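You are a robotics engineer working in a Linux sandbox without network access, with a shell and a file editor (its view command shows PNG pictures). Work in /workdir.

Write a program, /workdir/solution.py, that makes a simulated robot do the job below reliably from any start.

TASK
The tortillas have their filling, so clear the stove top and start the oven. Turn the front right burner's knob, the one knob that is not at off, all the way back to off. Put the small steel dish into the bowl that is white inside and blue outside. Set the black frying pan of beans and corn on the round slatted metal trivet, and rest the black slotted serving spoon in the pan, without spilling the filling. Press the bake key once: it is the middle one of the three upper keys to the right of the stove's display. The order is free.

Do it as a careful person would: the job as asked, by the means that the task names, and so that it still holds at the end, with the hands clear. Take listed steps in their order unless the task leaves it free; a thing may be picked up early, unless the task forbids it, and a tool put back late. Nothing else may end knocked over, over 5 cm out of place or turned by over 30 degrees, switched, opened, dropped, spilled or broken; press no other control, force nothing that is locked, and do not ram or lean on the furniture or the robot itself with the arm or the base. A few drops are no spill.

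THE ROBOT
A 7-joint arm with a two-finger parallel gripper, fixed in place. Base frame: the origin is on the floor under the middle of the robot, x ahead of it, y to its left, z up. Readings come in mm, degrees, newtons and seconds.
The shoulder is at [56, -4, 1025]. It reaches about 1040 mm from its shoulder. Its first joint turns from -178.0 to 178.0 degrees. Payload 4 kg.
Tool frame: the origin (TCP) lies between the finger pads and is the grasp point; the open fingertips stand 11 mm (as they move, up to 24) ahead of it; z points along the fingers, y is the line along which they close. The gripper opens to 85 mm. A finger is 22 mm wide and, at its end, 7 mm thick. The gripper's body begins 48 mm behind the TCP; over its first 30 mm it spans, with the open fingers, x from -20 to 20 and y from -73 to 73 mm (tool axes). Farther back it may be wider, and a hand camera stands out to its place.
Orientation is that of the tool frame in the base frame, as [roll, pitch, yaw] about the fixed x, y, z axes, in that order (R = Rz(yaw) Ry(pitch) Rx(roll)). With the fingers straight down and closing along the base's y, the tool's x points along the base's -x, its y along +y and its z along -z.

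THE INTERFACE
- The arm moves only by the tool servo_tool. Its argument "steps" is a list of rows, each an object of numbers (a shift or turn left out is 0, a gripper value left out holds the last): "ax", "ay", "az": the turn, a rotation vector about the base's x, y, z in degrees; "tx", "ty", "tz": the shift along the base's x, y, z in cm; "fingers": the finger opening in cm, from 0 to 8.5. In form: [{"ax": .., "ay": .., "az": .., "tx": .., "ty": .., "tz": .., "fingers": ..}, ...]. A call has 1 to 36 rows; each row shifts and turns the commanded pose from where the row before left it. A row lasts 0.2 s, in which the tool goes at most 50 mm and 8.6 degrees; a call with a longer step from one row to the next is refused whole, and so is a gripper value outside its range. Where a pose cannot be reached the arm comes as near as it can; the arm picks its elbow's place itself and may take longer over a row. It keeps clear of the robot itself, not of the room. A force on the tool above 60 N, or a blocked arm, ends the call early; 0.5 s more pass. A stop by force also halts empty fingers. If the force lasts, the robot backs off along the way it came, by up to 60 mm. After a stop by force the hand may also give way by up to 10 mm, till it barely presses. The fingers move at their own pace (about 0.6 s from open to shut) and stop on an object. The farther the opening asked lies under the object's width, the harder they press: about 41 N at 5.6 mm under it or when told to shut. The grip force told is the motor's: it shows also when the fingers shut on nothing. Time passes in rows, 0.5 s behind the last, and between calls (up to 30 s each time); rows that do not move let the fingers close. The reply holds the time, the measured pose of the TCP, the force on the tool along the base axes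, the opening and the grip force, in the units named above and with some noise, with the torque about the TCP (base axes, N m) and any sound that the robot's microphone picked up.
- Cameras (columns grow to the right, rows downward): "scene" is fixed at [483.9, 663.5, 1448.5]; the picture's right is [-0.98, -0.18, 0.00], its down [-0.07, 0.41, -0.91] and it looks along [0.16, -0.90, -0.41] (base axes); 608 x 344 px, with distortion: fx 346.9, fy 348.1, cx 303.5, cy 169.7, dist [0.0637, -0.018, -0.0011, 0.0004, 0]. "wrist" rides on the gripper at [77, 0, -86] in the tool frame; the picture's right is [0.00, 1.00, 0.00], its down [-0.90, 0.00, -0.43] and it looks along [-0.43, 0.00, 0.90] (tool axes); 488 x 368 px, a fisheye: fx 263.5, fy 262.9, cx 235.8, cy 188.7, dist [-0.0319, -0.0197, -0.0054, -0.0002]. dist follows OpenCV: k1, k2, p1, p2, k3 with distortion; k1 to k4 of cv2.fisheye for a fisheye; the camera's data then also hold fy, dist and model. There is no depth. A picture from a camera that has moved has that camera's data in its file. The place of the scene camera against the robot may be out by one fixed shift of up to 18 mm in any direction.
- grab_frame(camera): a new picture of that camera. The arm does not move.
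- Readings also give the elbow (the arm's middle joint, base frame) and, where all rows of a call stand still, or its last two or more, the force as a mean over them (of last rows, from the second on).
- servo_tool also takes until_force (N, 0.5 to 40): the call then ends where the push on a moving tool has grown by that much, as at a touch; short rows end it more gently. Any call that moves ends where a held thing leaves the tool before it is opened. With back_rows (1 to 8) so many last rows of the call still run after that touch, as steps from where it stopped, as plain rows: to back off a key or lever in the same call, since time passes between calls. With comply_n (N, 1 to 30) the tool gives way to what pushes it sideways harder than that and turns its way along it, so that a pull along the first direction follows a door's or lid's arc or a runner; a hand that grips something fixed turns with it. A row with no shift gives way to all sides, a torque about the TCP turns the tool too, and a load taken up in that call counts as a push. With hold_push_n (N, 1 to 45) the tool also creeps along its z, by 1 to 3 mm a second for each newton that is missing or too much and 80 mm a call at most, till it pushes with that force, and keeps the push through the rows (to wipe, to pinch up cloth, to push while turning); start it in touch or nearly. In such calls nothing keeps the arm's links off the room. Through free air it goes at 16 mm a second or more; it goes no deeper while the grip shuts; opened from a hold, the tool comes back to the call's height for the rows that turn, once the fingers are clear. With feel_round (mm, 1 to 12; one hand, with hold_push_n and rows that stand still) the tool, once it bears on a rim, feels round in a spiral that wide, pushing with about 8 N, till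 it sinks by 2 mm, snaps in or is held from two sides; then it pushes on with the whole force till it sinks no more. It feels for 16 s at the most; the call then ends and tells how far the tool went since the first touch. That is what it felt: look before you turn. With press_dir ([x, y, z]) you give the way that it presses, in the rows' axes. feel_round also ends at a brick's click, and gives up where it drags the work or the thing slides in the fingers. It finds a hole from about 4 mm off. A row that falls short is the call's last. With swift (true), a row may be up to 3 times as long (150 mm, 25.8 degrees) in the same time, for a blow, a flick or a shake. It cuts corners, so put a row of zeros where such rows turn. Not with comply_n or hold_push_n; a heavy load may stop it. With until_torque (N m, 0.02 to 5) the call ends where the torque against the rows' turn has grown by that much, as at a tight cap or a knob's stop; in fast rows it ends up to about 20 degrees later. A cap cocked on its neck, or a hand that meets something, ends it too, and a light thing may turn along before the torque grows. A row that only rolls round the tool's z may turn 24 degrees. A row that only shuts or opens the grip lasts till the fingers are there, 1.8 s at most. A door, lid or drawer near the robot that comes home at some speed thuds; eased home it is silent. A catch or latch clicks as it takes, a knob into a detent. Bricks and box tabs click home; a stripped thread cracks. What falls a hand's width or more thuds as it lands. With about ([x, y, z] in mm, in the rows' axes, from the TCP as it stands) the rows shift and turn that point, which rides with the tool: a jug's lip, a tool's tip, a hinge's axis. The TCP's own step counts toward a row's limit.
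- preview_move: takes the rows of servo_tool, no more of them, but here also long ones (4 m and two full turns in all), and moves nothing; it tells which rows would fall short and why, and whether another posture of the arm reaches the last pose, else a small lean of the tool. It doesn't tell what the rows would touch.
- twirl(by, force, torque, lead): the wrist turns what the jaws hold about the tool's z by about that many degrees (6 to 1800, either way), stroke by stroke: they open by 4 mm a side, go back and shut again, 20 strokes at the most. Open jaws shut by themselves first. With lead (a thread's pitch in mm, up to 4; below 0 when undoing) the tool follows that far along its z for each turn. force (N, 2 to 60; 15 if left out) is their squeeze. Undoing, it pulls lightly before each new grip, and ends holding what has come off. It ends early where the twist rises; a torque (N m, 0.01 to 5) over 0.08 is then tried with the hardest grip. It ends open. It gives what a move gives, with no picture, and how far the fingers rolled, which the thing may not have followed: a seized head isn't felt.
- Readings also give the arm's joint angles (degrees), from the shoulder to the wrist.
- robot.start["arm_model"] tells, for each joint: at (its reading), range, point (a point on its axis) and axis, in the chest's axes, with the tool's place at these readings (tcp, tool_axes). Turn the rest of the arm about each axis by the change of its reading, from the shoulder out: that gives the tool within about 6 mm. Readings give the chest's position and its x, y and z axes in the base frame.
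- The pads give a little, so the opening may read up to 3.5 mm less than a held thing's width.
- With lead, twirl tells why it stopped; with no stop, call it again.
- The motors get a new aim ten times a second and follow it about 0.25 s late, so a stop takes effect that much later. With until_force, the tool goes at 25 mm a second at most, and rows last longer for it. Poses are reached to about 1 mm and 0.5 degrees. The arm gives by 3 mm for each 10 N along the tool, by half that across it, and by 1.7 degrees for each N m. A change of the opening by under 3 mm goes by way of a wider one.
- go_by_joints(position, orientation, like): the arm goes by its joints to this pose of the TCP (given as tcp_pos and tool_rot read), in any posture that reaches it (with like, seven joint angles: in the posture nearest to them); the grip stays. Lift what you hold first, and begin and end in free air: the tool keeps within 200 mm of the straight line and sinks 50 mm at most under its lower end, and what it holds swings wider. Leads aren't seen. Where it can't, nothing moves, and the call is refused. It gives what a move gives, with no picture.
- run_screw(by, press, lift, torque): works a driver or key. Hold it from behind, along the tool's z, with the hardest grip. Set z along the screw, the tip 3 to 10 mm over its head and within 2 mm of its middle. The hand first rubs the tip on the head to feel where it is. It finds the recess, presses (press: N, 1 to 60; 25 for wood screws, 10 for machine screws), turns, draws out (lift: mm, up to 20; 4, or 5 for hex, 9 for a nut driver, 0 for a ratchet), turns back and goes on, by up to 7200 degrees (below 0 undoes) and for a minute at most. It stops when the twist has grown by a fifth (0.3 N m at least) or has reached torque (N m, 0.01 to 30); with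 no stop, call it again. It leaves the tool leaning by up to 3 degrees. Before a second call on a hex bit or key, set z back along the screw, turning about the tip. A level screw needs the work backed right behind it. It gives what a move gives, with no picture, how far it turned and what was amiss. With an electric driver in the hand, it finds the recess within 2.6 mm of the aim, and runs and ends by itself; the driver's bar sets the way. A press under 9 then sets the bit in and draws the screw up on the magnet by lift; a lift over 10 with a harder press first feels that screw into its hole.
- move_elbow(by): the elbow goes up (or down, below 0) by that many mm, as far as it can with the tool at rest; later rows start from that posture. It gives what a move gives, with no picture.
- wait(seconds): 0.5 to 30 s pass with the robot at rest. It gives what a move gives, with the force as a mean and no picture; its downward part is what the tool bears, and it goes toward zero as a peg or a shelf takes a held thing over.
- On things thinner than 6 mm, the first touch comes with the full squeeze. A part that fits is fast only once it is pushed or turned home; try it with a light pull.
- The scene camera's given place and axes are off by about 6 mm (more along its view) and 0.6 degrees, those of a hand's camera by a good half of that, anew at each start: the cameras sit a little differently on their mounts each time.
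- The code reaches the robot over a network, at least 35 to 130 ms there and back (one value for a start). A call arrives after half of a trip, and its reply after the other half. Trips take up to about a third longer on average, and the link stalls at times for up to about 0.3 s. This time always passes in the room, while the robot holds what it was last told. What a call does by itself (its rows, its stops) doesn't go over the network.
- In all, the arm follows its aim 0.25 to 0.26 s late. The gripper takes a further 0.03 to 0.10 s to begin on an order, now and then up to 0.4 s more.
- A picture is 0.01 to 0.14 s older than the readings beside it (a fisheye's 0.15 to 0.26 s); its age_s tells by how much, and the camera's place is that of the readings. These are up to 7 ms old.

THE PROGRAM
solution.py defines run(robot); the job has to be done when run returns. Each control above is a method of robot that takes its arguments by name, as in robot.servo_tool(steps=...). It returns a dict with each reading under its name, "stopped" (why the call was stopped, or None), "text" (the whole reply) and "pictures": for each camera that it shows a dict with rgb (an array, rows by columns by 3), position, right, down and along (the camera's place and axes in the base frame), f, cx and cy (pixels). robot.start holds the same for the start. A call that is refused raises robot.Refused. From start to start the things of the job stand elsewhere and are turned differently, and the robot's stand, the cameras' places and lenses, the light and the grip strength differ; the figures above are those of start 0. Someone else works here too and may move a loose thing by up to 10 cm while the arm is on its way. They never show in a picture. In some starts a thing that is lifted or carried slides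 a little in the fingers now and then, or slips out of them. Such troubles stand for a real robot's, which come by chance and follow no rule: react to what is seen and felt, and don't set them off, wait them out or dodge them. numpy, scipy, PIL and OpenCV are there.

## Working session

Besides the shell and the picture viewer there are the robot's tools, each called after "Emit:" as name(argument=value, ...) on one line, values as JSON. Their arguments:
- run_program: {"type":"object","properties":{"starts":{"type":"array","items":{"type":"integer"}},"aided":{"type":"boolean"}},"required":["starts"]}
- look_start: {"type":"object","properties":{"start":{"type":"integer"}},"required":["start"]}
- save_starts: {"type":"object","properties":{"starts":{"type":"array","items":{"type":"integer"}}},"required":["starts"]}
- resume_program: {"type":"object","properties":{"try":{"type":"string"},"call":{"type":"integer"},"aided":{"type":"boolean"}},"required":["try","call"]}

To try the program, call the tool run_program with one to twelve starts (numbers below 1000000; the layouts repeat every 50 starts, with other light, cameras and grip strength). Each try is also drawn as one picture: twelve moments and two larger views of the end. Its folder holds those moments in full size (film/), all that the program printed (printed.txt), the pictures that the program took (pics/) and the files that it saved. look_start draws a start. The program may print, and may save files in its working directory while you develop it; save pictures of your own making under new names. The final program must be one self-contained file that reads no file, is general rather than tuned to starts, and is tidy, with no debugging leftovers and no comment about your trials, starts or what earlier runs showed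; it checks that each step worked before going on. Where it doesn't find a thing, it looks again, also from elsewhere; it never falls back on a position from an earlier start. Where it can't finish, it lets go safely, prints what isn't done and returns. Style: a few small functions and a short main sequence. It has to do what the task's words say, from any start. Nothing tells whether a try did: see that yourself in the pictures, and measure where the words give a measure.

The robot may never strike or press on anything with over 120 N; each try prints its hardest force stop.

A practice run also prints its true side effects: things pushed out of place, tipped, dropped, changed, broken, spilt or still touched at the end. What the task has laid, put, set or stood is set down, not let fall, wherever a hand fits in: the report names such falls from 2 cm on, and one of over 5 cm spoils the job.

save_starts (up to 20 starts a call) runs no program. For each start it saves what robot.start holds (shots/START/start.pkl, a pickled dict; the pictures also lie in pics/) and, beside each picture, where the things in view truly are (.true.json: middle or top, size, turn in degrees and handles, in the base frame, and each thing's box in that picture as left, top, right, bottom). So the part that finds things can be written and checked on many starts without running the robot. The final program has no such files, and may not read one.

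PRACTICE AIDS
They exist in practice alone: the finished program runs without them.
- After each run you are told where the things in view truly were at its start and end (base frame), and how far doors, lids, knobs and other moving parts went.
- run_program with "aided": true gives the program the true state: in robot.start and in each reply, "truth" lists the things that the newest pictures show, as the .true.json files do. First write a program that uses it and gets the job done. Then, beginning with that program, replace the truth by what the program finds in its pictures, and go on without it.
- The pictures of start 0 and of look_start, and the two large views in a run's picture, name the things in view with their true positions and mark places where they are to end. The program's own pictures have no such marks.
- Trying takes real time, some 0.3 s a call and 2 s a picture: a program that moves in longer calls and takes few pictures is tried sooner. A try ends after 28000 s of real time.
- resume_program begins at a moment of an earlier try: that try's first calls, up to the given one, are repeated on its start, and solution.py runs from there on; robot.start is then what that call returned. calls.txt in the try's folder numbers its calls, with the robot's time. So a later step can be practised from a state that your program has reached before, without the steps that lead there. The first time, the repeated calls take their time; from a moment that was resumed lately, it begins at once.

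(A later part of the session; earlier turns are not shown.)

Emit:
run_program(starts=[3000,3002,3003,3005,3006,3007,3008,3010,3011,3013,3014,3015], aided=false)

```text
start 3000: the program ran to its end; ended at 437 s after 232 calls; force stops 0; side effects: none; picture: runs/050_start3000/film.png
truly, at the start (base frame, mm): front right burner knob middle [371.0, -105.0, 838.0], turned to 90.0 degrees (shut 0.0, open 180.0); small steel dish middle [768.0, 145.0, 924.0], turned -164.0 degrees; leftover bowl top [427.0, -786.0, 923.0], turned -159.0 degrees; frying pan middle [551.0, -150.0, 999.0], turned -90.0 degrees; trivet middle [377.0, -551.0, 924.0], turned 31.0 degrees; black slotted spoon middle [630.0, -515.0, 930.0], turned -90.0 degrees; bake key middle [960.0, 85.0, 1144.0], slid to -0.0 (shut 0.0, open 2.0); back right burner knob middle [371.0, -26.0, 838.0], turned to 0.0 degrees (shut 0.0, open 180.0)
truly, at the end (base frame, mm): front right burner knob middle [371.0, -105.0, 838.0], turned to -0.0 degrees (shut 0.0, open 180.0); small steel dish middle [424.0, -791.0, 935.0], turned 160.0 degrees; leftover bowl top [427.0, -786.0, 923.0], turned -159.0 degrees; frying pan middle [341.0, -631.0, 986.0], turned -114.0 degrees; black slotted spoon middle [357.0, -462.0, 980.0], turned -74.0 degrees; bake key middle [960.0, 85.0, 1144.0], slid to -0.0 (shut 0.0, open 2.0); cereal bowl middle [427.0, -786.0, 949.0], turned -159.0 degrees; open bag of shredded cheese middle [736.0, -462.0, 1010.0], turned -92.0 degrees; top drawer middle [497.0, -490.0, 778.0], slid to 0.0 (shut 0.0, open 475.0)
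truly, parts that move: front right burner knob turns from 0 (shut) to 180 (open) degrees: 90 at the start, 0 to 90 on the way, -0 at the end; bake key slides from 0 (shut) to 2 (open) mm: -0 at the start, -0 to 1.5 on the way, -0 at the end; back right burner knob turns from 0 (shut) to 180 (open) degrees: 0 at the start, 0 to 0 on the way, 0 at the end; top drawer slides from 0 (shut) to 475 (open) mm: 0 at the start, 0 to 0 on the way, 0 at the end; browning dial turns from 0 (shut) to 240 (open) degrees: 100 at the start, 100 to 100 on the way, 100 at the end; toaster lever slides from 0 (shut) to 58 (open) mm: -0 at the start, -0 to -0 on the way, -0 at the end; blender power key slides from 0 (shut) to 2 (open) mm: -0 at the start, -0 to -0 on the way, -0 at the end; blender pulse key slides from 0 (shut) to 2 (open) mm: -0 at the start, -0 to -0 on the way, -0 at the end
All done.

start 3002: the program ran to its end; ended at 489 s after 253 calls; force stops 0; side effects: none; picture: runs/050_start3002/film.png
truly, at the start (base frame, mm): front right burner knob middle [371.0, 95.0, 838.0], turned to 90.0 degrees (shut 0.0, open 180.0); small steel dish middle [839.0, 344.0, 924.0], turned -30.0 degrees; leftover bowl top [373.0, -718.0, 923.0], turned 131.0 degrees; frying pan middle [551.0, 50.0, 999.0], turned -90.0 degrees; trivet middle [406.0, -190.0, 924.0], turned -180.0 degrees; black slotted spoon middle [630.0, -315.0, 930.0], turned -90.0 degrees; bake key middle [960.0, 285.0, 1144.0], slid to -0.0 (shut 0.0, open 2.0); back right burner knob middle [371.0, 174.0, 838.0], turned to 0.0 degrees (shut 0.0, open 180.0)
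truly, at the end (base frame, mm): front right burner knob middle [371.0, 95.0, 838.0], turned to -0.0 degrees (shut 0.0, open 180.0); small steel dish middle [373.0, -717.0, 935.0], turned -149.0 degrees; frying pan middle [417.0, -279.0, 986.0], turned -85.0 degrees; black slotted spoon middle [348.0, -119.0, 980.0], turned -45.0 degrees; bake key middle [960.0, 285.0, 1144.0], slid to -0.0 (shut 0.0, open 2.0); open bag of shredded cheese middle [736.0, -262.0, 1010.0], turned -92.0 degrees
truly, parts that move: front right burner knob turns from 0 (shut) to 180 (open) degrees: 90 at the start, 0 to 90 on the way, -0 at the end; bake key slides from 0 (shut) to 2 (open) mm: -0 at the start, -0 to 1.5 on the way, -0 at the end; back right burner knob turns from 0 (shut) to 180 (open) degrees: 0 at the start, 0 to 0 on the way, 0 at the end; top drawer slides from 0 (shut) to 475 (open) mm: 0 at the start, 0 to 0 on the way, 0 at the end; browning dial turns from 0 (shut) to 240 (open) degrees: 100 at the start, 100 to 100 on the way, 100 at the end; blender power key slides from 0 (shut) to 2 (open) mm: -0 at the start, -0 to -0 on the way, -0 at the end; toaster lever slides from 0 (shut) to 58 (open) mm: -0 at the start, -0 to -0 on the way, -0 at the end; blender pulse key slides from 0 (shut) to 2 (open) mm: -0 at the start, -0 to -0 on the way, -0 at the end
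All done.

start 3003: the program ran to its end; ended at 443 s after 234 calls; force stops 0; side effects: none; picture: runs/050_start3003/film.png
truly, at the start (base frame, mm): front right burner knob middle [336.0, 188.0, 838.0], turned to 90.0 degrees (shut 0.0, open 180.0); small steel dish middle [345.0, 570.0, 924.0], turned -60.0 degrees; frying pan middle [495.0, 284.0, 999.0], turned -45.0 degrees; trivet middle [643.0, -50.0, 924.0], turned 82.0 degrees; black slotted spoon middle [810.0, 82.0, 930.0], turned -45.0 degrees; bake key middle [618.0, 740.0, 1144.0], slid to -0.0 (shut 0.0, open 2.0)
truly, at the end (base frame, mm): front right burner knob middle [336.0, 188.0, 838.0], turned to -0.0 degrees (shut 0.0, open 180.0); small steel dish middle [946.0, -269.0, 935.0], turned -84.0 degrees; leftover bowl top [942.0, -264.0, 923.0], turned 22.0 degrees; frying pan middle [672.0, -133.0, 986.0], turned -69.0 degrees; black slotted spoon middle [565.0, -3.0, 980.0], turned -30.0 degrees; bake key middle [618.0, 740.0, 1144.0], slid to -0.0 (shut 0.0, open 2.0); open bag of shredded cheese middle [847.0, 194.0, 1010.0], turned -47.0 degrees
truly, parts that move: front right burner knob turns from 0 (shut) to 180 (open) degrees: 90 at the start, -0 to 90 on the way, -0 at the end; bake key slides from 0 (shut) to 2 (open) mm: -0 at the start, -0 to 1.5 on the way, -0 at the end; back right burner knob turns from 0 (shut) to 180 (open) degrees: 0 at the start, 0 to 0 on the way, 0 at the end; top drawer slides from 0 (shut) to 475 (open) mm: 0 at the start, 0 to 0 on the way, 0 at the end; browning dial turns from 0 (shut) to 240 (open) degrees: 100 at the start, 100 to 100 on the way, 100 at the end; toaster lever slides from 0 (shut) to 58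 (open) mm: -0 at the start, -0 to -0 on the way, -0 at the end; blender pulse key slides from 0 (shut) to 2 (open) mm: -0 at the start, -0 to -0 on the way, -0 at the end; narrow cupboard drawer slides from 0 (shut) to 475 (open) mm: 0 at the start, 0 to 0 on the way, 0 at the end
All done.

start 3005: the program ran to its end; ended at 593 s after 300 calls; force stops 0; side effects: none; picture: runs/050_start3005/film.png
truly, at the start (base frame, mm): front right burner knob middle [321.0, -205.0, 838.0], turned to 90.0 degrees (shut 0.0, open 180.0); small steel dish middle [760.0, 51.0, 924.0], turned -150.0 degrees; leftover bowl top [329.0, -761.0, 923.0], turned -146.0 degrees; frying pan middle [501.0, -250.0, 999.0], turned -90.0 degrees; trivet middle [369.0, -451.0, 924.0], turned -130.0 degrees; black slotted spoon middle [580.0, -615.0, 930.0], turned -90.0 degrees; front tortilla middle [489.0, 248.0, 951.0]; baking sheet middle [582.0, 256.0, 959.0], turned -90.0 degrees
truly, at the end (base frame, mm): front right burner knob middle [321.0, -205.0, 838.0], turned to 0.0 degrees (shut 0.0, open 180.0); small steel dish middle [317.0, -749.0, 935.0], turned 102.0 degrees; leftover bowl top [313.0, -749.0, 923.0], turned -131.0 degrees; frying pan middle [333.0, -534.0, 986.0], turned -114.0 degrees; black slotted spoon middle [347.0, -367.0, 980.0], turned -76.0 degrees; front right burner cap middle [495.0, -147.0, 930.0], turned -90.0 degrees; open bag of shredded cheese middle [686.0, -562.0, 1010.0], turned -92.0 degrees
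truly, parts that move: front right burner knob turns from 0 (shut) to 180 (open) degrees: 90 at the start, 0 to 90 on the way, 0 at the end; back right burner knob turns from 0 (shut) to 180 (open) degrees: 0 at the start, 0 to 0 on the way, 0 at the end; back left burner knob turns from 0 (shut) to 180 (open) degrees: 0 at the start, 0 to 0 on the way, 0 at the end; bake key slides from 0 (shut) to 2 (open) mm: -0 at the start, -0 to 1.5 on the way, -0 at the end; top drawer slides from 0 (shut) to 475 (open) mm: 0 at the start, 0 to 0 on the way, 0 at the end; browning dial turns from 0 (shut) to 240 (open) degrees: 100 at the start, 100 to 100 on the way, 100 at the end; toaster lever slides from 0 (shut) to 58 (open) mm: -0 at the start, -0 to -0 on the way, -0 at the end; blender power key slides from 0 (shut) to 2 (open) mm: -0 at the start, -0 to -0 on the way, -0 at the end
dish_into_bowl: the bowl is not to be seen
All done.

start 3006: the program ran to its end; ended at 486 s after 259 calls; force stops 0; side effects: none; picture: runs/050_start3006/film.png
truly, at the start (base frame, mm): front right burner knob middle [371.0, -205.0, 838.0], turned to 90.0 degrees (shut 0.0, open 180.0); small steel dish middle [872.0, 32.0, 924.0], turned -90.0 degrees; leftover bowl top [396.0, -760.0, 923.0], turned -13.0 degrees; frying pan middle [551.0, -250.0, 999.0], turned -90.0 degrees; trivet middle [407.0, -523.0, 924.0], turned -19.0 degrees; black slotted spoon middle [619.0, -700.0, 930.0], turned -88.0 degrees; front tortilla middle [539.0, 248.0, 951.0]
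truly, at the end (base frame, mm): front right burner knob middle [371.0, -205.0, 838.0], turned to -0.0 degrees (shut 0.0, open 180.0); small steel dish middle [404.0, -762.0, 936.0], turned 139.0 degrees; leftover bowl top [396.0, -760.0, 923.0], turned -13.0 degrees; frying pan middle [370.0, -603.0, 986.0], turned -114.0 degrees; black slotted spoon middle [390.0, -435.0, 980.0], turned -76.0 degrees; cereal bowl middle [396.0, -760.0, 949.0], turned -13.0 degrees; open bag of shredded cheese middle [736.0, -562.0, 1010.0], turned -92.0 degrees; top drawer middle [497.0, -590.0, 778.0], slid to 0.0 (shut 0.0, open 475.0); front right burner cap middle [545.0, -147.0, 930.0], turned -90.0 degrees
truly, parts that move: front right burner knob turns from 0 (shut) to 180 (open) degrees: 90 at the start, 0 to 90 on the way, -0 at the end; back right burner knob turns from 0 (shut) to 180 (open) degrees: 0 at the start, 0 to 0 on the way, 0 at the end; bake key slides from 0 (shut) to 2 (open) mm: -0 at the start, -0 to 1.5 on the way, -0 at the end; top drawer slides from 0 (shut) to 475 (open) mm: 0 at the start, 0 to 0 on the way, 0 at the end; browning dial turns from 0 (shut) to 240 (open) degrees: 100 at the start, 100 to 100 on the way, 100 at the end; toaster lever slides from 0 (shut) to 58 (open) mm: -0 at the start, -0 to -0 on the way, -0 at the end; blender power key slides from 0 (shut) to 2 (open) mm: -0 at the start, -0 to -0 on the way, -0 at the end; blender pulse key slides from 0 (shut) to 2 (open) mm: -0 at the start, -0 to -0 on the way, -0 at the end
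dish_into_bowl: the dish has been moved
All done.

start 3007: the program ran to its end; ended at 433 s after 233 calls; force stops 0; side effects: none; picture: runs/050_start3007/film.png
truly, at the start (base frame, mm): front right burner knob middle [337.0, 188.0, 838.0], turned to 90.0 degrees (shut 0.0, open 180.0); small steel dish middle [503.0, 716.0, 924.0], turned -70.0 degrees; leftover bowl top [943.0, -399.0, 923.0], turned -89.0 degrees; frying pan middle [496.0, 284.0, 999.0], turned -45.0 degrees; trivet middle [578.0, -11.0, 924.0], turned -175.0 degrees; black slotted spoon middle [810.0, 81.0, 930.0], turned -45.0 degrees
truly, at the end (base frame, mm): front right burner knob middle [337.0, 188.0, 838.0], turned to -0.0 degrees (shut 0.0, open 180.0); small steel dish middle [947.0, -397.0, 935.0], turned 174.0 degrees; leftover bowl top [943.0, -398.0, 923.0], turned -90.0 degrees; frying pan middle [616.0, -90.0, 986.0], turned -64.0 degrees; black slotted spoon middle [498.0, 34.0, 980.0], turned -26.0 degrees; open bag of shredded cheese middle [847.0, 194.0, 1010.0], turned -47.0 degrees
truly, parts that move: front right burner knob turns from 0 (shut) to 180 (open) degrees: 90 at the start, -0 to 90 on the way, -0 at the end; bake key slides from 0 (shut) to 2 (open) mm: -0 at the start, -0 to 1.5 on the way, -0 at the end; back right burner knob turns from 0 (shut) to 180 (open) degrees: 0 at the start, 0 to 0 on the way, 0 at the end; top drawer slides from 0 (shut) to 475 (open) mm: 0 at the start, 0 to 0 on the way, 0 at the end; browning dial turns from 0 (shut) to 240 (open) degrees: 100 at the start, 100 to 100 on the way, 100 at the end; toaster lever slides from 0 (shut) to 58 (open) mm: -0 at the start, -0 to -0 on the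 way, -0 at the end; blender power key slides from 0 (shut) to 2 (open) mm: -0 at the start, -0 to -0 on the way, -0 at the end; blender pulse key slides from 0 (shut) to 2 (open) mm: -0 at the start, -0 to -0 on the way, -0 at the end
All done.

start 3008: the program ran to its end; ended at 468 s after 252 calls; force stops 0; side effects: none; picture: runs/050_start3008/film.png
truly, at the start (base frame, mm): front right burner knob middle [371.0, 95.0, 838.0], turned to 90.0 degrees (shut 0.0, open 180.0); small steel dish middle [724.0, 348.0, 924.0], turned 136.0 degrees; leftover bowl top [465.0, -710.0, 923.0], turned 52.0 degrees; frying pan middle [551.0, 50.0, 999.0], turned -90.0 degrees; trivet middle [447.0, -383.0, 924.0], turned 4.0 degrees; black slotted spoon middle [630.0, -315.0, 930.0], turned -90.0 degrees; bake key middle [960.0, 285.0, 1144.0], slid to -0.0 (shut 0.0, open 2.0)
truly, at the end (base frame, mm): front right burner knob middle [371.0, 95.0, 838.0], turned to -0.0 degrees (shut 0.0, open 180.0); small steel dish middle [465.0, -718.0, 936.0], turned 116.0 degrees; leftover bowl top [465.0, -710.0, 923.0], turned 52.0 degrees; frying pan middle [405.0, -458.0, 986.0], turned -119.0 degrees; black slotted spoon middle [437.0, -290.0, 980.0], turned -80.0 degrees; bake key middle [960.0, 285.0, 1144.0], slid to -0.0 (shut 0.0, open 2.0); open bag of shredded cheese middle [736.0, -262.0, 1010.0], turned -92.0 degrees
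truly, parts that move: front right burner knob turns from 0 (shut) to 180 (open) degrees: 90 at the start, -0 to 90 on the way, -0 at the end; bake key slides from 0 (shut) to 2 (open) mm: -0 at the start, -0 to 1.5 on the way, -0 at the end; back right burner knob turns from 0 (shut) to 180 (open) degrees: 0 at the start, 0 to 0 on the way, 0 at the end; top drawer slides from 0 (shut) to 475 (open) mm: 0 at the start, 0 to 0 on the way, 0 at the end; browning dial turns from 0 (shut) to 240 (open) degrees: 100 at the start, 100 to 100 on the way, 100 at the end; blender power key slides from 0 (shut) to 2 (open) mm: -0 at the start, -0 to -0 on the way, -0 at the end; blender pulse key slides from 0 (shut) to 2 (open) mm: -0 at the start, -0 to -0 on the way, -0 at the end; second drawer slides from 0 (shut) to 475 (open) mm: 0 at the start, 0 to 0 on the way, 0 at the end
All done.

start 3010: the program ran to its end; ended at 453 s after 241 calls; force stops 0; side effects: none; picture: runs/050_start3010/film.png
truly, at the start (base frame, mm): front right burner knob middle [321.0, -155.0, 838.0], turned to 90.0 degrees (shut 0.0, open 180.0); small steel dish middle [800.0, 114.0, 924.0], turned 99.0 degrees; leftover bowl top [423.0, -722.0, 923.0], turned -22.0 degrees; frying pan middle [501.0, -200.0, 999.0], turned -90.0 degrees; trivet middle [304.0, -441.0, 924.0], turned -177.0 degrees; black slotted spoon middle [580.0, -565.0, 930.0], turned -90.0 degrees; right grate middle [614.0, -97.0, 927.0], turned -90.0 degrees
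truly, at the end (base frame, mm): front right burner knob middle [321.0, -155.0, 838.0], turned to -0.0 degrees (shut 0.0, open 180.0); small steel dish middle [424.0, -722.0, 935.0], turned -29.0 degrees; leftover bowl top [423.0, -722.0, 923.0], turned -22.0 degrees; frying pan middle [276.0, -527.0, 986.0], turned -109.0 degrees; black slotted spoon middle [283.0, -359.0, 980.0], turned -70.0 degrees
truly, parts that move: front right burner knob turns from 0 (shut) to 180 (open) degrees: 90 at the start, -0 to 90 on the way, -0 at the end; back right burner knob turns from 0 (shut) to 180 (open) degrees: 0 at the start, 0 to 0 on the way, 0 at the end; bake key slides from 0 (shut) to 2 (open) mm: -0 at the start, -0 to 1.5 on the way, -0 at the end; top drawer slides from 0 (shut) to 475 (open) mm: 0 at the start, 0 to 0 on the way, 0 at the end; browning dial turns from 0 (shut) to 240 (open) degrees: 100 at the start, 100 to 100 on the way, 100 at the end; toaster lever slides from 0 (shut) to 58 (open) mm: -0 at the start, -0 to -0 on the way, -0 at the end; blender power key slides from 0 (shut) to 2 (open) mm: -0 at the start, -0 to -0 on the way, -0 at the end; blender pulse key slides from 0 (shut) to 2 (open) mm: -0 at the start, -0 to -0 on the way, -0 at the end
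All done.

start 3011: the program ran to its end; ended at 501 s after 265 calls; force stops 0; side effects: none; picture: runs/050_start3011/film.png
truly, at the start (base frame, mm): front right burner knob middle [371.0, -155.0, 838.0], turned to 90.0 degrees (shut 0.0, open 180.0); small steel dish middle [847.0, 104.0, 924.0], turned -152.0 degrees; leftover bowl top [405.0, -701.0, 923.0], turned -80.0 degrees; frying pan middle [551.0, -200.0, 999.0], turned -90.0 degrees; trivet middle [431.0, -425.0, 924.0], turned -168.0 degrees; black slotted spoon middle [630.0, -565.0, 930.0], turned -90.0 degrees
truly, at the end (base frame, mm): small steel dish middle [405.0, -704.0, 935.0], turned 84.0 degrees; leftover bowl top [405.0, -701.0, 923.0], turned -80.0 degrees; frying pan middle [396.0, -504.0, 986.0], turned -114.0 degrees; black slotted spoon middle [415.0, -338.0, 980.0], turned -75.0 degrees; open bag of shredded cheese middle [736.0, -512.0, 1010.0], turned -92.0 degrees; cereal bowl middle [405.0, -701.0, 949.0], turned -80.0 degrees; front right burner cap middle [545.0, -97.0, 930.0], turned -90.0 degrees
truly, parts that move: front right burner knob turns from 0 (shut) to 180 (open) degrees: 90 at the start, 0 to 90 on the way, -0 at the end; back right burner knob turns from 0 (shut) to 180 (open) degrees: 0 at the start, 0 to 0 on the way, 0 at the end; bake key slides from 0 (shut) to 2 (open) mm: -0 at the start, -0 to 1.5 on the way, -0 at the end; browning dial turns from 0 (shut) to 240 (open) degrees: 100 at the start, 100 to 100 on the way, 100 at the end; toaster lever slides from 0 (shut) to 58 (open) mm: -0 at the start, -0 to -0 on the way, -0 at the end; blender power key slides from 0 (shut) to 2 (open) mm: -0 at the start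, -0 to -0 on the way, -0 at the end; blender pulse key slides from 0 (shut) to 2 (open) mm: -0 at the start, -0 to -0 on the way, -0 at the end; key lock key slides from 0 (shut) to 2 (open) mm: -0 at the start, -0 to -0 on the way, -0 at the end
All done.

start 3013: the program ran to its end; ended at 418 s after 230 calls; force stops 0; side effects: none; picture: runs/050_start3013/film.png
truly, at the start (base frame, mm): front right burner knob middle [372.0, 82.0, 838.0], turned to 90.0 degrees (shut 0.0, open 180.0); small steel dish middle [559.0, 604.0, 924.0], turned -45.0 degrees; leftover bowl top [924.0, -442.0, 923.0], turned -45.0 degrees; frying pan middle [531.0, 178.0, 999.0], turned -45.0 degrees; trivet middle [561.0, -54.0, 924.0], turned 63.0 degrees; black slotted spoon middle [826.0, -162.0, 930.0], turned -100.0 degrees; bake key middle [654.0, 633.0, 1144.0], slid to -0.0 (shut 0.0, open 2.0); back right burner knob middle [316.0, 138.0, 838.0], turned to 0.0 degrees (shut 0.0, open 180.0)
truly, at the end (base frame, mm): front right burner knob middle [372.0, 82.0, 838.0], turned to 0.0 degrees (shut 0.0, open 180.0); small steel dish middle [928.0, -440.0, 935.0], turned -154.0 degrees; leftover bowl top [924.0, -442.0, 923.0], turned -45.0 degrees; frying pan middle [600.0, -133.0, 986.0], turned -64.0 degrees; black slotted spoon middle [492.0, 7.0, 980.0], turned -40.0 degrees; front right burner cap middle [454.0, 246.0, 930.0], turned -45.0 degrees
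truly, parts that move: front right burner knob turns from 0 (shut) to 180 (open) degrees: 90 at the start, -0 to 90 on the way, 0 at the end; bake key slides from 0 (shut) to 2 (open) mm: -0 at the start, -0 to 1.5 on the way, -0 at the end; back right burner knob turns from 0 (shut) to 180 (open) degrees: 0 at the start, 0 to 0 on the way, 0 at the end; top drawer slides from 0 (shut) to 475 (open) mm: 0 at the start, 0 to 0 on the way, 0 at the end; browning dial turns from 0 (shut) to 240 (open) degrees: 100 at the start, 100 to 100 on the way, 100 at the end; toaster lever slides from 0 (shut) to 58 (open) mm: -0 at the start, -0 to -0 on the way, -0 at the end; blender power key slides from 0 (shut) to 2 (open) mm: -0 at the start, -0 to -0 on the way, -0 at the end; blender pulse key slides from 0 (shut) to 2 (open) mm: -0 at the start, -0 to -0 on the way, -0 at the end
All done.

start 3014: the program ran to its end; ended at 430 s after 233 calls; force stops 0; side effects: none; picture: runs/050_start3014/film.png
truly, at the start (base frame, mm): front right burner knob middle [321.0, -155.0, 838.0], turned to 90.0 degrees (shut 0.0, open 180.0); small steel dish middle [754.0, 99.0, 924.0], turned 22.0 degrees; frying pan middle [501.0, -200.0, 999.0], turned -90.0 degrees; trivet middle [316.0, -463.0, 924.0], turned 93.0 degrees; black slotted spoon middle [580.0, -565.0, 930.0], turned -90.0 degrees; bake key middle [910.0, 35.0, 1144.0], slid to -0.0 (shut 0.0, open 2.0)
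truly, at the end (base frame, mm): front right burner knob middle [321.0, -155.0, 838.0], turned to 0.0 degrees (shut 0.0, open 180.0); small steel dish middle [508.0, -851.0, 935.0], turned -94.0 degrees; leftover bowl top [504.0, -849.0, 923.0], turned 78.0 degrees; frying pan middle [286.0, -546.0, 986.0], turned -109.0 degrees; black slotted spoon middle [289.0, -374.0, 980.0], turned -70.0 degrees; bake key middle [910.0, 35.0, 1144.0], slid to -0.0 (shut 0.0, open 2.0)
truly, parts that move: front right burner knob turns from 0 (shut) to 180 (open) degrees: 90 at the start, -0 to 90 on the way, 0 at the end; bake key slides from 0 (shut) to 2 (open) mm: -0 at the start, -0 to 1.5 on the way, -0 at the end; back right burner knob turns from 0 (shut) to 180 (open) degrees: 0 at the start, 0 to 0 on the way, 0 at the end; top drawer slides from 0 (shut) to 475 (open) mm: 0 at the start, 0 to 0 on the way, 0 at the end; browning dial turns from 0 (shut) to 240 (open) degrees: 100 at the start, 100 to 100 on the way, 100 at the end; toaster lever slides from 0 (shut) to 58 (open) mm: -0 at the start, -0 to -0 on the way, -0 at the end; blender power key slides from 0 (shut) to 2 (open) mm: -0 at the start, -0 to -0 on the way, -0 at the end; blender pulse key slides from 0 (shut) to 2 (open) mm: -0 at the start, -0 to -0 on the way, -0 at the end
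All done.

start 3015: the program ran to its end; ended at 461 s after 240 calls; force stops 0; side effects: none; picture: runs/050_start3015/film.png
truly, at the start (base frame, mm): front right burner knob middle [271.0, -205.0, 838.0], turned to 90.0 degrees (shut 0.0, open 180.0); small steel dish middle [657.0, 61.0, 924.0], turned 89.0 degrees; leftover bowl top [316.0, -840.0, 923.0], turned -67.0 degrees; frying pan middle [451.0, -250.0, 999.0], turned -90.0 degrees; trivet middle [276.0, -506.0, 924.0], turned 145.0 degrees; black slotted spoon middle [532.0, -735.0, 930.0], turned 92.0 degrees; right grate middle [564.0, -147.0, 927.0], turned -90.0 degrees
truly, at the end (base frame, mm): front right burner knob middle [271.0, -205.0, 838.0], turned to -0.0 degrees (shut 0.0, open 180.0); small steel dish middle [317.0, -843.0, 935.0], turned 43.0 degrees; leftover bowl top [316.0, -840.0, 923.0], turned -67.0 degrees; frying pan middle [233.0, -582.0, 986.0], turned -119.0 degrees; black slotted spoon middle [343.0, -442.0, 979.0], turned -140.0 degrees
truly, parts that move: front right burner knob turns from 0 (shut) to 180 (open) degrees: 90 at the start, -0 to 90 on the way, -0 at the end; bake key slides from 0 (shut) to 2 (open) mm: -0 at the start, -0 to 1.5 on the way, -0 at the end; back right burner knob turns from 0 (shut) to 180 (open) degrees: 0 at the start, 0 to 0 on the way, 0 at the end; top drawer slides from 0 (shut) to 475 (open) mm: 0 at the start, 0 to 0 on the way, 0 at the end; browning dial turns from 0 (shut) to 240 (open) degrees: 100 at the start, 100 to 100 on the way, 100 at the end; toaster lever slides from 0 (shut) to 58 (open) mm: -0 at the start, -0 to -0 on the way, -0 at the end; blender power key slides from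 0 (shut) to 2 (open) mm: -0 at the start, -0 to -0 on the way, -0 at the end; blender pulse key slides from 0 (shut) to 2 (open) mm: -0 at the start, -0 to -0 on the way, -0 at the end
All done.
```

```bash
cd /workdir; ls runs/050_start3005 runs/050_start3005/pics | head -80; sed -n 60,175p runs/050_start3005/calls.txt | cut -c1-170
```

```text
runs/050_start3005:
calls.txt
film
film.png
pics
printed.txt
solution.py

runs/050_start3005/pics:
000_scene.json
000_scene.png
000_wrist.json
000_wrist.png
005_wrist.json
005_wrist.png
013_wrist.json
013_wrist.png
016_wrist.json
016_wrist.png
020_wrist.json
020_wrist.png
024_wrist.json
024_wrist.png
026_wrist.json
026_wrist.png
030_wrist.json
030_wrist.png
037_wrist.json
037_wrist.png
042_wrist.json
042_wrist.png
044_wrist.json
044_wrist.png
055_wrist.json
055_wrist.png
065_wrist.json
065_wrist.png
082_wrist.json
082_wrist.png
087_wrist.json
087_wrist.png
092_wrist.json
092_wrist.png
098_wrist.json
098_wrist.png
101_wrist.json
101_wrist.png
107_wrist.json
107_wrist.png
118_wrist.json
118_wrist.png
127_wrist.json
127_wrist.png
129_wrist.json
129_wrist.png
135_wrist.json
135_wrist.png
138_wrist.json
138_wrist.png
141_wrist.json
141_wrist.png
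143_wrist.json
143_wrist.png
152_wrist.json
152_wrist.png
163_wrist.json
163_wrist.png
175_wrist.json
175_wrist.png
181_wrist.json
181_wrist.png
184_wrist.json
184_wrist.png
188_wrist.json
188_wrist.png
190_wrist.json
190_wrist.png
197_wrist.json
197_wrist.png
205_wrist.json
60 103.6 s servo_tool
61 105.7 s servo_tool
62 106.5 s servo_tool
63 107.3 s servo_tool
64 108.1 s servo_tool
65 108.2 s grab_frame
66 110.6 s servo_tool
67 113.8 s go_by_joints
68 116.2 s go_by_joints
69 116.3 s grab_frame
70 120.5 s go_by_joints
71 122.9 s go_by_joints
72 124.7 s go_by_joints
73 124.8 s grab_frame
74 129.0 s go_by_joints
75 131.3 s go_by_joints
76 133.7 s go_by_joints
77 135.5 s go_by_joints
78 135.6 s grab_frame
79 139.2 s go_by_joints
80 139.3 s grab_frame
81 142.8 s go_by_joints
82 145.3 s go_by_joints
83 147.8 s go_by_joints
84 149.3 s go_by_joints
85 149.4 s grab_frame
86 153.3 s go_by_joints
87 155.6 s go_by_joints
88 157.9 s go_by_joints
89 160.2 s go_by_joints
90 162.6 s go_by_joints
91 164.9 s go_by_joints
92 167.2 s go_by_joints
93 169.5 s go_by_joints
94 169.6 s grab_frame
95 174.1 s go_by_joints
96 176.9 s go_by_joints
97 179.6 s go_by_joints
98 182.3 s go_by_joints
99 184.9 s go_by_joints
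100 187.6 s go_by_joints
101 187.7 s grab_frame
102 190.9 s go_by_joints
103 191.0 s grab_frame
104 195.1 s go_by_joints
105 197.3 s go_by_joints
106 199.6 s go_by_joints
107 201.9 s go_by_joints
108 202.0 s grab_frame
109 205.1 s go_by_joints
110 207.0 s go_by_joints
111 207.1 s grab_frame
112 211.6 s go_by_joints
113 211.7 s grab_frame
114 214.5 s go_by_joints
115 214.6 s grab_frame
116 215.9 s servo_tool
117 220.6 s go_by_joints
118 222.9 s go_by_joints
119 225.3 s go_by_joints
120 227.8 s go_by_joints
121 229.0 s servo_tool
122 232.0 s servo_tool
123 232.1 s grab_frame
124 234.4 s servo_tool
125 235.4 s servo_tool
126 237.8 s servo_tool
127 238.8 s servo_tool
128 241.2 s servo_tool
129 245.1 s go_by_joints
130 247.3 s go_by_joints
131 249.6 s go_by_joints
132 249.7 s grab_frame
133 255.6 s go_by_joints
134 258.7 s go_by_joints
135 260.7 s go_by_joints
136 265.3 s servo_tool
137 266.3 s servo_tool
138 267.6 s servo_tool
139 268.8 s servo_tool
140 272.5 s go_by_joints
141 274.8 s go_by_joints
142 276.2 s go_by_joints
143 276.3 s grab_frame
144 280.3 s go_by_joints
145 282.7 s go_by_joints
146 285.0 s go_by_joints
147 286.4 s go_by_joints
148 286.5 s grab_frame
149 290.6 s go_by_joints
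150 292.3 s go_by_joints
151 292.4 s grab_frame
152 296.9 s go_by_joints
153 298.8 s go_by_joints
154 298.9 s grab_frame
155 304.3 s go_by_joints
156 304.4 s grab_frame
157 307.9 s servo_tool
158 316.1 s go_by_joints
159 318.0 s go_by_joints
160 319.0 s servo_tool
161 322.8 s servo_tool
162 322.9 s grab_frame
163 326.9 s servo_tool
164 327.9 s servo_tool
165 330.1 s servo_tool
166 333.9 s go_by_joints
167 336.1 s go_by_joints
168 338.4 s go_by_joints
169 338.4 s grab_frame
170 344.8 s servo_tool
171 345.9 s servo_tool
172 347.1 s servo_tool
173 348.6 s servo_tool
174 352.1 s go_by_joints
175 354.5 s go_by_joints
```

View /workdir/runs/050_start3005/film.png

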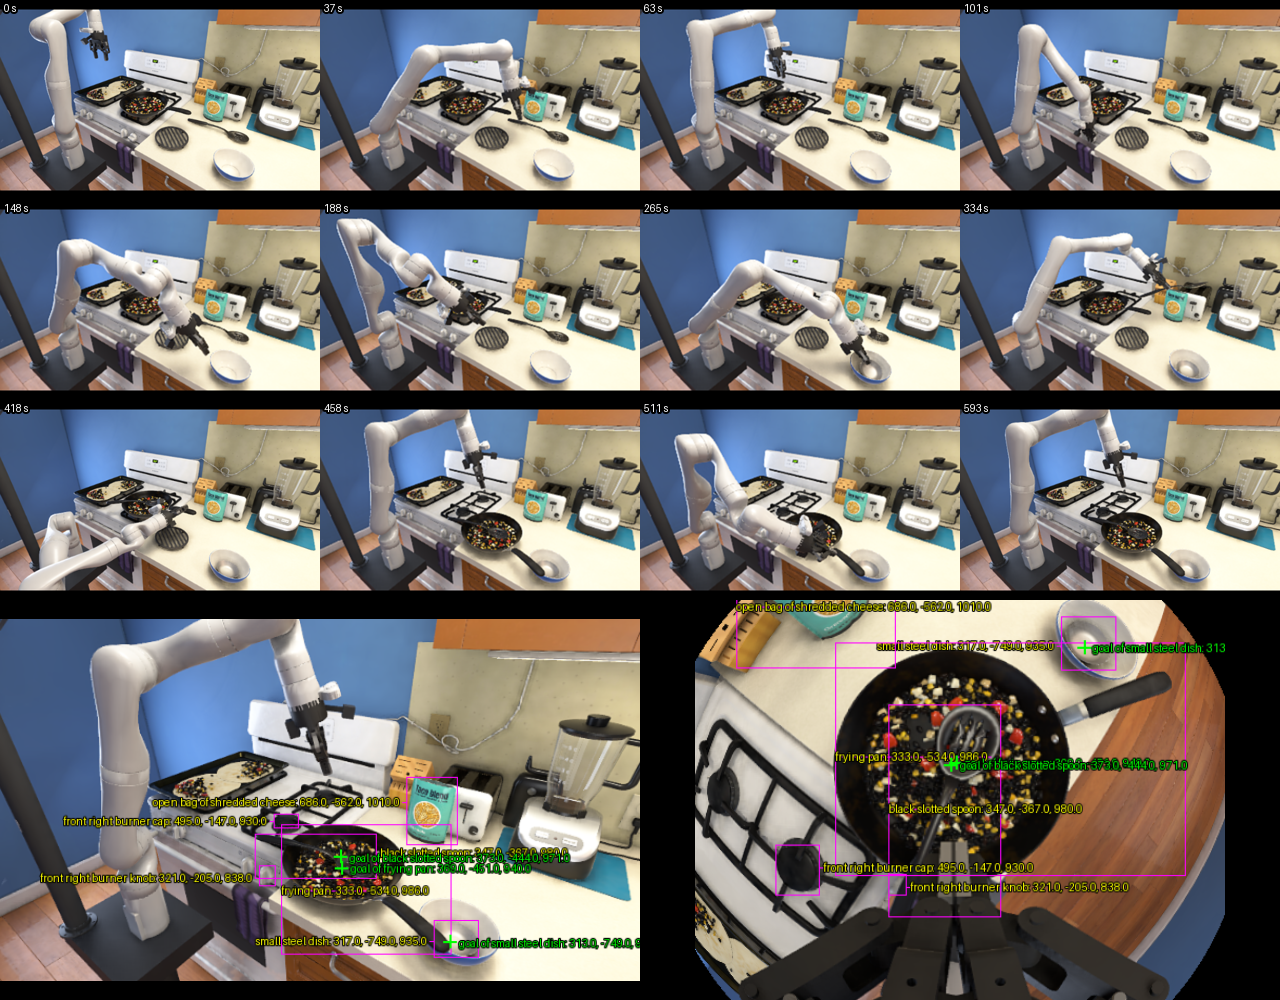

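```bash
cd /workdir && ./build.sh dev && cat lg.sh && cat src/d_dev.py
```

```text
#!/bin/bash
# lg.sh RUNDIR from to
awk -v a=$2 -v b=$3 '{ if ($1+0>0) n=$1+0; if (n>=a && n<=b) print }' runs/$1/log.txt | sed -E 's/q \[[^]]*\]//; s/servo:[0-9]+<//; s/go_by_joints:[0-9]+<//; s/view:[0-9]+<picture:[0-9]+<//; s/:[0-9]+//g; s/ +/ /g; s/\[ /[/g; s/ M \[[^]]*\]//; s/the commanded pose is.*one//' | cut -c1-${4:-150}


# ---- development only: logging and picture store
import pickle as _pk, sys as _sys
np.set_printoptions(suppress=True, precision=1, linewidth=200)
_LOG=open('log.txt','w'); _PICS=[]; _TRUTH={}; _NEW={}; _R=[]
def wrap(a): return (a+180)%360-180
def _log(*a): print(*a,file=_LOG,flush=True)
def _where():
    f=_sys._getframe(2); n=[]
    while f and f.f_code.co_name not in('run','_run0','attempt'):
        if not f.f_code.co_name.startswith(('_','<')): n.append(f'{f.f_code.co_name}:{f.f_lineno}')
        f=f.f_back
    return '<'.join(n[:7])
def _P(r):
    p=shift(r['tcp_pos']); p[:3,:3]=Rotation.from_euler('xyz',r['tool_rot'],degrees=True).as_matrix(); return p
def _c(t): return np.array(t.get('centre',t.get('top')),float)
class _Rob:
    def __init__(s,r): s._r=r; s.start=r.start; s.Refused=r.Refused; s.n=0; s.arm=None; s._t(r.start); _R.append(s)
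    def _t(s,r):
        if r.get('pictures'): _NEW.clear()
        for t in r.get('truth') or []:
            o=_TRUTH.get(t['name'])
            if o and s.arm and np.linalg.norm(_c(o)-_c(t))>6 and s.arm.taken_from is None and not any(k in _where() for k in('carry_pan','twist_pan')):
                B=np.linalg.inv(s.arm.to_base); _log('## MOVED',t['name'],apply(B,_c(o)),apply(B,_c(t)),o.get('yaw'),t.get('yaw'),t.get('tilt'),'call',s.n)
            _TRUTH[t['name']]=_NEW[t['name']]=t
    def __getattr__(s,name):
        def call(**k):
            s.n+=1
            try: r=getattr(s._r,name)(**k)
            except s.Refused as e: _log(s.n,name,'REFUSED',e,{a:np.round(b).tolist() for a,b in k.items() if a!='steps'},_where()); raise
            s._t(r); A=s.arm; B=A.to_base
            if name=='grab_frame':
                _PICS.append(dict(n=s.n,where=_where(),cam=k['camera'],data=r['pictures'][k['camera']],to_base=B.copy(),tcp=A.pose,w=A.opening,truth=dict(_NEW) if r.get('truth') else None,known=dict(_TRUTH),err=A.camera_error.copy(),held=A.held,things={a:b[::3] for a,b in A.things.items()},seen=dict(A.seen)))
                _log(s.n,'PIC',len(_PICS)-1,k['camera'],np.array(r['tcp_pos'])-A.reading['tcp_pos'] if 'tcp_pos' in r else '',_where())
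            elif 'tcp_pos' in r:
                known={'stopped','text','clock','tcp_pos','tool_rot','force','moment','gripper_width','grasp_force','joint angles','elbow',"joints allow a turn about the tool's z of",'chest position','chest axes','truth','pictures','mean force','stops so far'}
                _log(s.n,name[:5],'t%.0f'%r['clock'],apply(np.linalg.inv(B),r['tcp_pos']),'e',*[v.round(0).astype(int) for v in difference(A.aim,np.linalg.inv(B)@_P(r))] if name=='wait' else '','F',np.array(r['force'])@B[:3,:3],'M',np.round(np.array(r['moment'])@B[:3,:3],2).tolist(),'w',r['gripper_width'],r['grasp_force'],'q',np.round(r['joint angles']).astype(int),(r['stopped'] or '')[:70],{a:b for a,b in r.items() if a not in known and not a.startswith('stopped in')} or '',_where())
            return r
        return call
def _tinit(s,*a): Exception.__init__(s,*a); _log('## TROUBLE',*a,'call',_R[0].n,_where())
Trouble.__init__=_tinit
_init0=Arm.__init__
def _init(s,robot): robot.arm=s; _init0(s,robot)
Arm.__init__=_init
_NAMES=dict(spot_dish='small steel dish',spot_bowl='leftover bowl',spot_trivet='trivet',watch_trivet='trivet',spot_spoon='black slotted spoon',spot_pan='frying pan',spot_shifted='frying pan',spot_key='bake key',spot_stove='front right burner knob',measure_stove='front right burner knob')
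def _err(fn,place):
    t=_TRUTH.get(_NAMES.get(fn))
    if not t: return ''
    B=_R[0].arm.to_base; c=apply(np.linalg.inv(B),_c(t)); a0=azimuth_of(B[:3,0]); az=place[3]
    if 'stove' in fn: az=round(azimuth_of(-np.array(t['axis']))/45)*45-a0
    if fn=='spot_spoon': az=azimuth_of(c-apply(np.linalg.inv(B),t['handles'][0])); c=c+117*heading(az)
    if t['name']=='frying pan': a=t['yaw']-a0; c=apply(standing(c,a),[-98,0,-53]); az=a-5.5
    return 'err %.1f %.1f %.1f'%(*(place[:2]-c[:2]),wrap(place[3]-az))
_pic0=pose_if_clear
def pose_if_clear(place,score,least):
    fn=_sys._getframe(1).f_code.co_name
    _log('#S',fn,'pic',len(_PICS)-1,'%.2f'%score,'ok' if score>least else 'NO',*['%.1f'%v for v in place],_err(fn,place)); return _pic0(place,score,least)
def _wrap(fn):
    f0=globals()[fn]
    def _f(*a):
        r=f0(*a); _log('#S',fn,'pic',len(_PICS)-1,r,*([_TRUTH.get('front right burner knob',{}).get('now')] if 'knob' in fn else [])); return r
    globals()[fn]=_f
for _n in('spot_knob','shows_dish','shows_spoon','measure_fingers'): _wrap(_n)
_run0=run
def run(robot):
    try: _run0(_Rob(robot))
    finally: _pk.dump(_PICS,open('pics.pkl','wb'))
```

Emit:
run_program(starts=[3005], aided=true)

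```text
start 3005: the program ran to its end; ended at 592 s after 300 calls; force stops 0; side effects: none; picture: runs/051_start3005/film.png
truly, at the start (base frame, mm): front right burner knob middle [321.0, -205.0, 838.0], turned to 90.0 degrees (shut 0.0, open 180.0); small steel dish middle [760.0, 51.0, 924.0], turned -150.0 degrees; leftover bowl top [329.0, -761.0, 923.0], turned -146.0 degrees; frying pan middle [501.0, -250.0, 999.0], turned -90.0 degrees; trivet middle [369.0, -451.0, 924.0], turned -130.0 degrees; black slotted spoon middle [580.0, -615.0, 930.0], turned -90.0 degrees; front tortilla middle [489.0, 248.0, 951.0]; baking sheet middle [582.0, 256.0, 959.0], turned -90.0 degrees
truly, at the end (base frame, mm): front right burner knob middle [321.0, -205.0, 838.0], turned to 0.0 degrees (shut 0.0, open 180.0); small steel dish middle [311.0, -752.0, 935.0], turned 97.0 degrees; leftover bowl top [307.0, -751.0, 923.0], turned -134.0 degrees; frying pan middle [332.0, -534.0, 986.0], turned -114.0 degrees; black slotted spoon middle [349.0, -366.0, 980.0], turned -75.0 degrees; front right burner cap middle [495.0, -147.0, 930.0], turned -90.0 degrees; open bag of shredded cheese middle [686.0, -562.0, 1010.0], turned -92.0 degrees
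truly, parts that move: front right burner knob turns from 0 (shut) to 180 (open) degrees: 90 at the start, -0 to 90 on the way, 0 at the end; back right burner knob turns from 0 (shut) to 180 (open) degrees: 0 at the start, 0 to 0 on the way, 0 at the end; back left burner knob turns from 0 (shut) to 180 (open) degrees: 0 at the start, 0 to 0 on the way, 0 at the end; bake key slides from 0 (shut) to 2 (open) mm: -0 at the start, -0 to 1.5 on the way, -0 at the end; top drawer slides from 0 (shut) to 475 (open) mm: 0 at the start, 0 to 0 on the way, 0 at the end; browning dial turns from 0 (shut) to 240 (open) degrees: 100 at the start, 100 to 100 on the way, 100 at the end; toaster lever slides from 0 (shut) to 58 (open) mm: -0 at the start, -0 to -0 on the way, -0 at the end; blender power key slides from 0 (shut) to 2 (open) mm: -0 at the start, -0 to -0 on the way, -0 at the end
dish_into_bowl: the bowl is not to be seen
All done.
```

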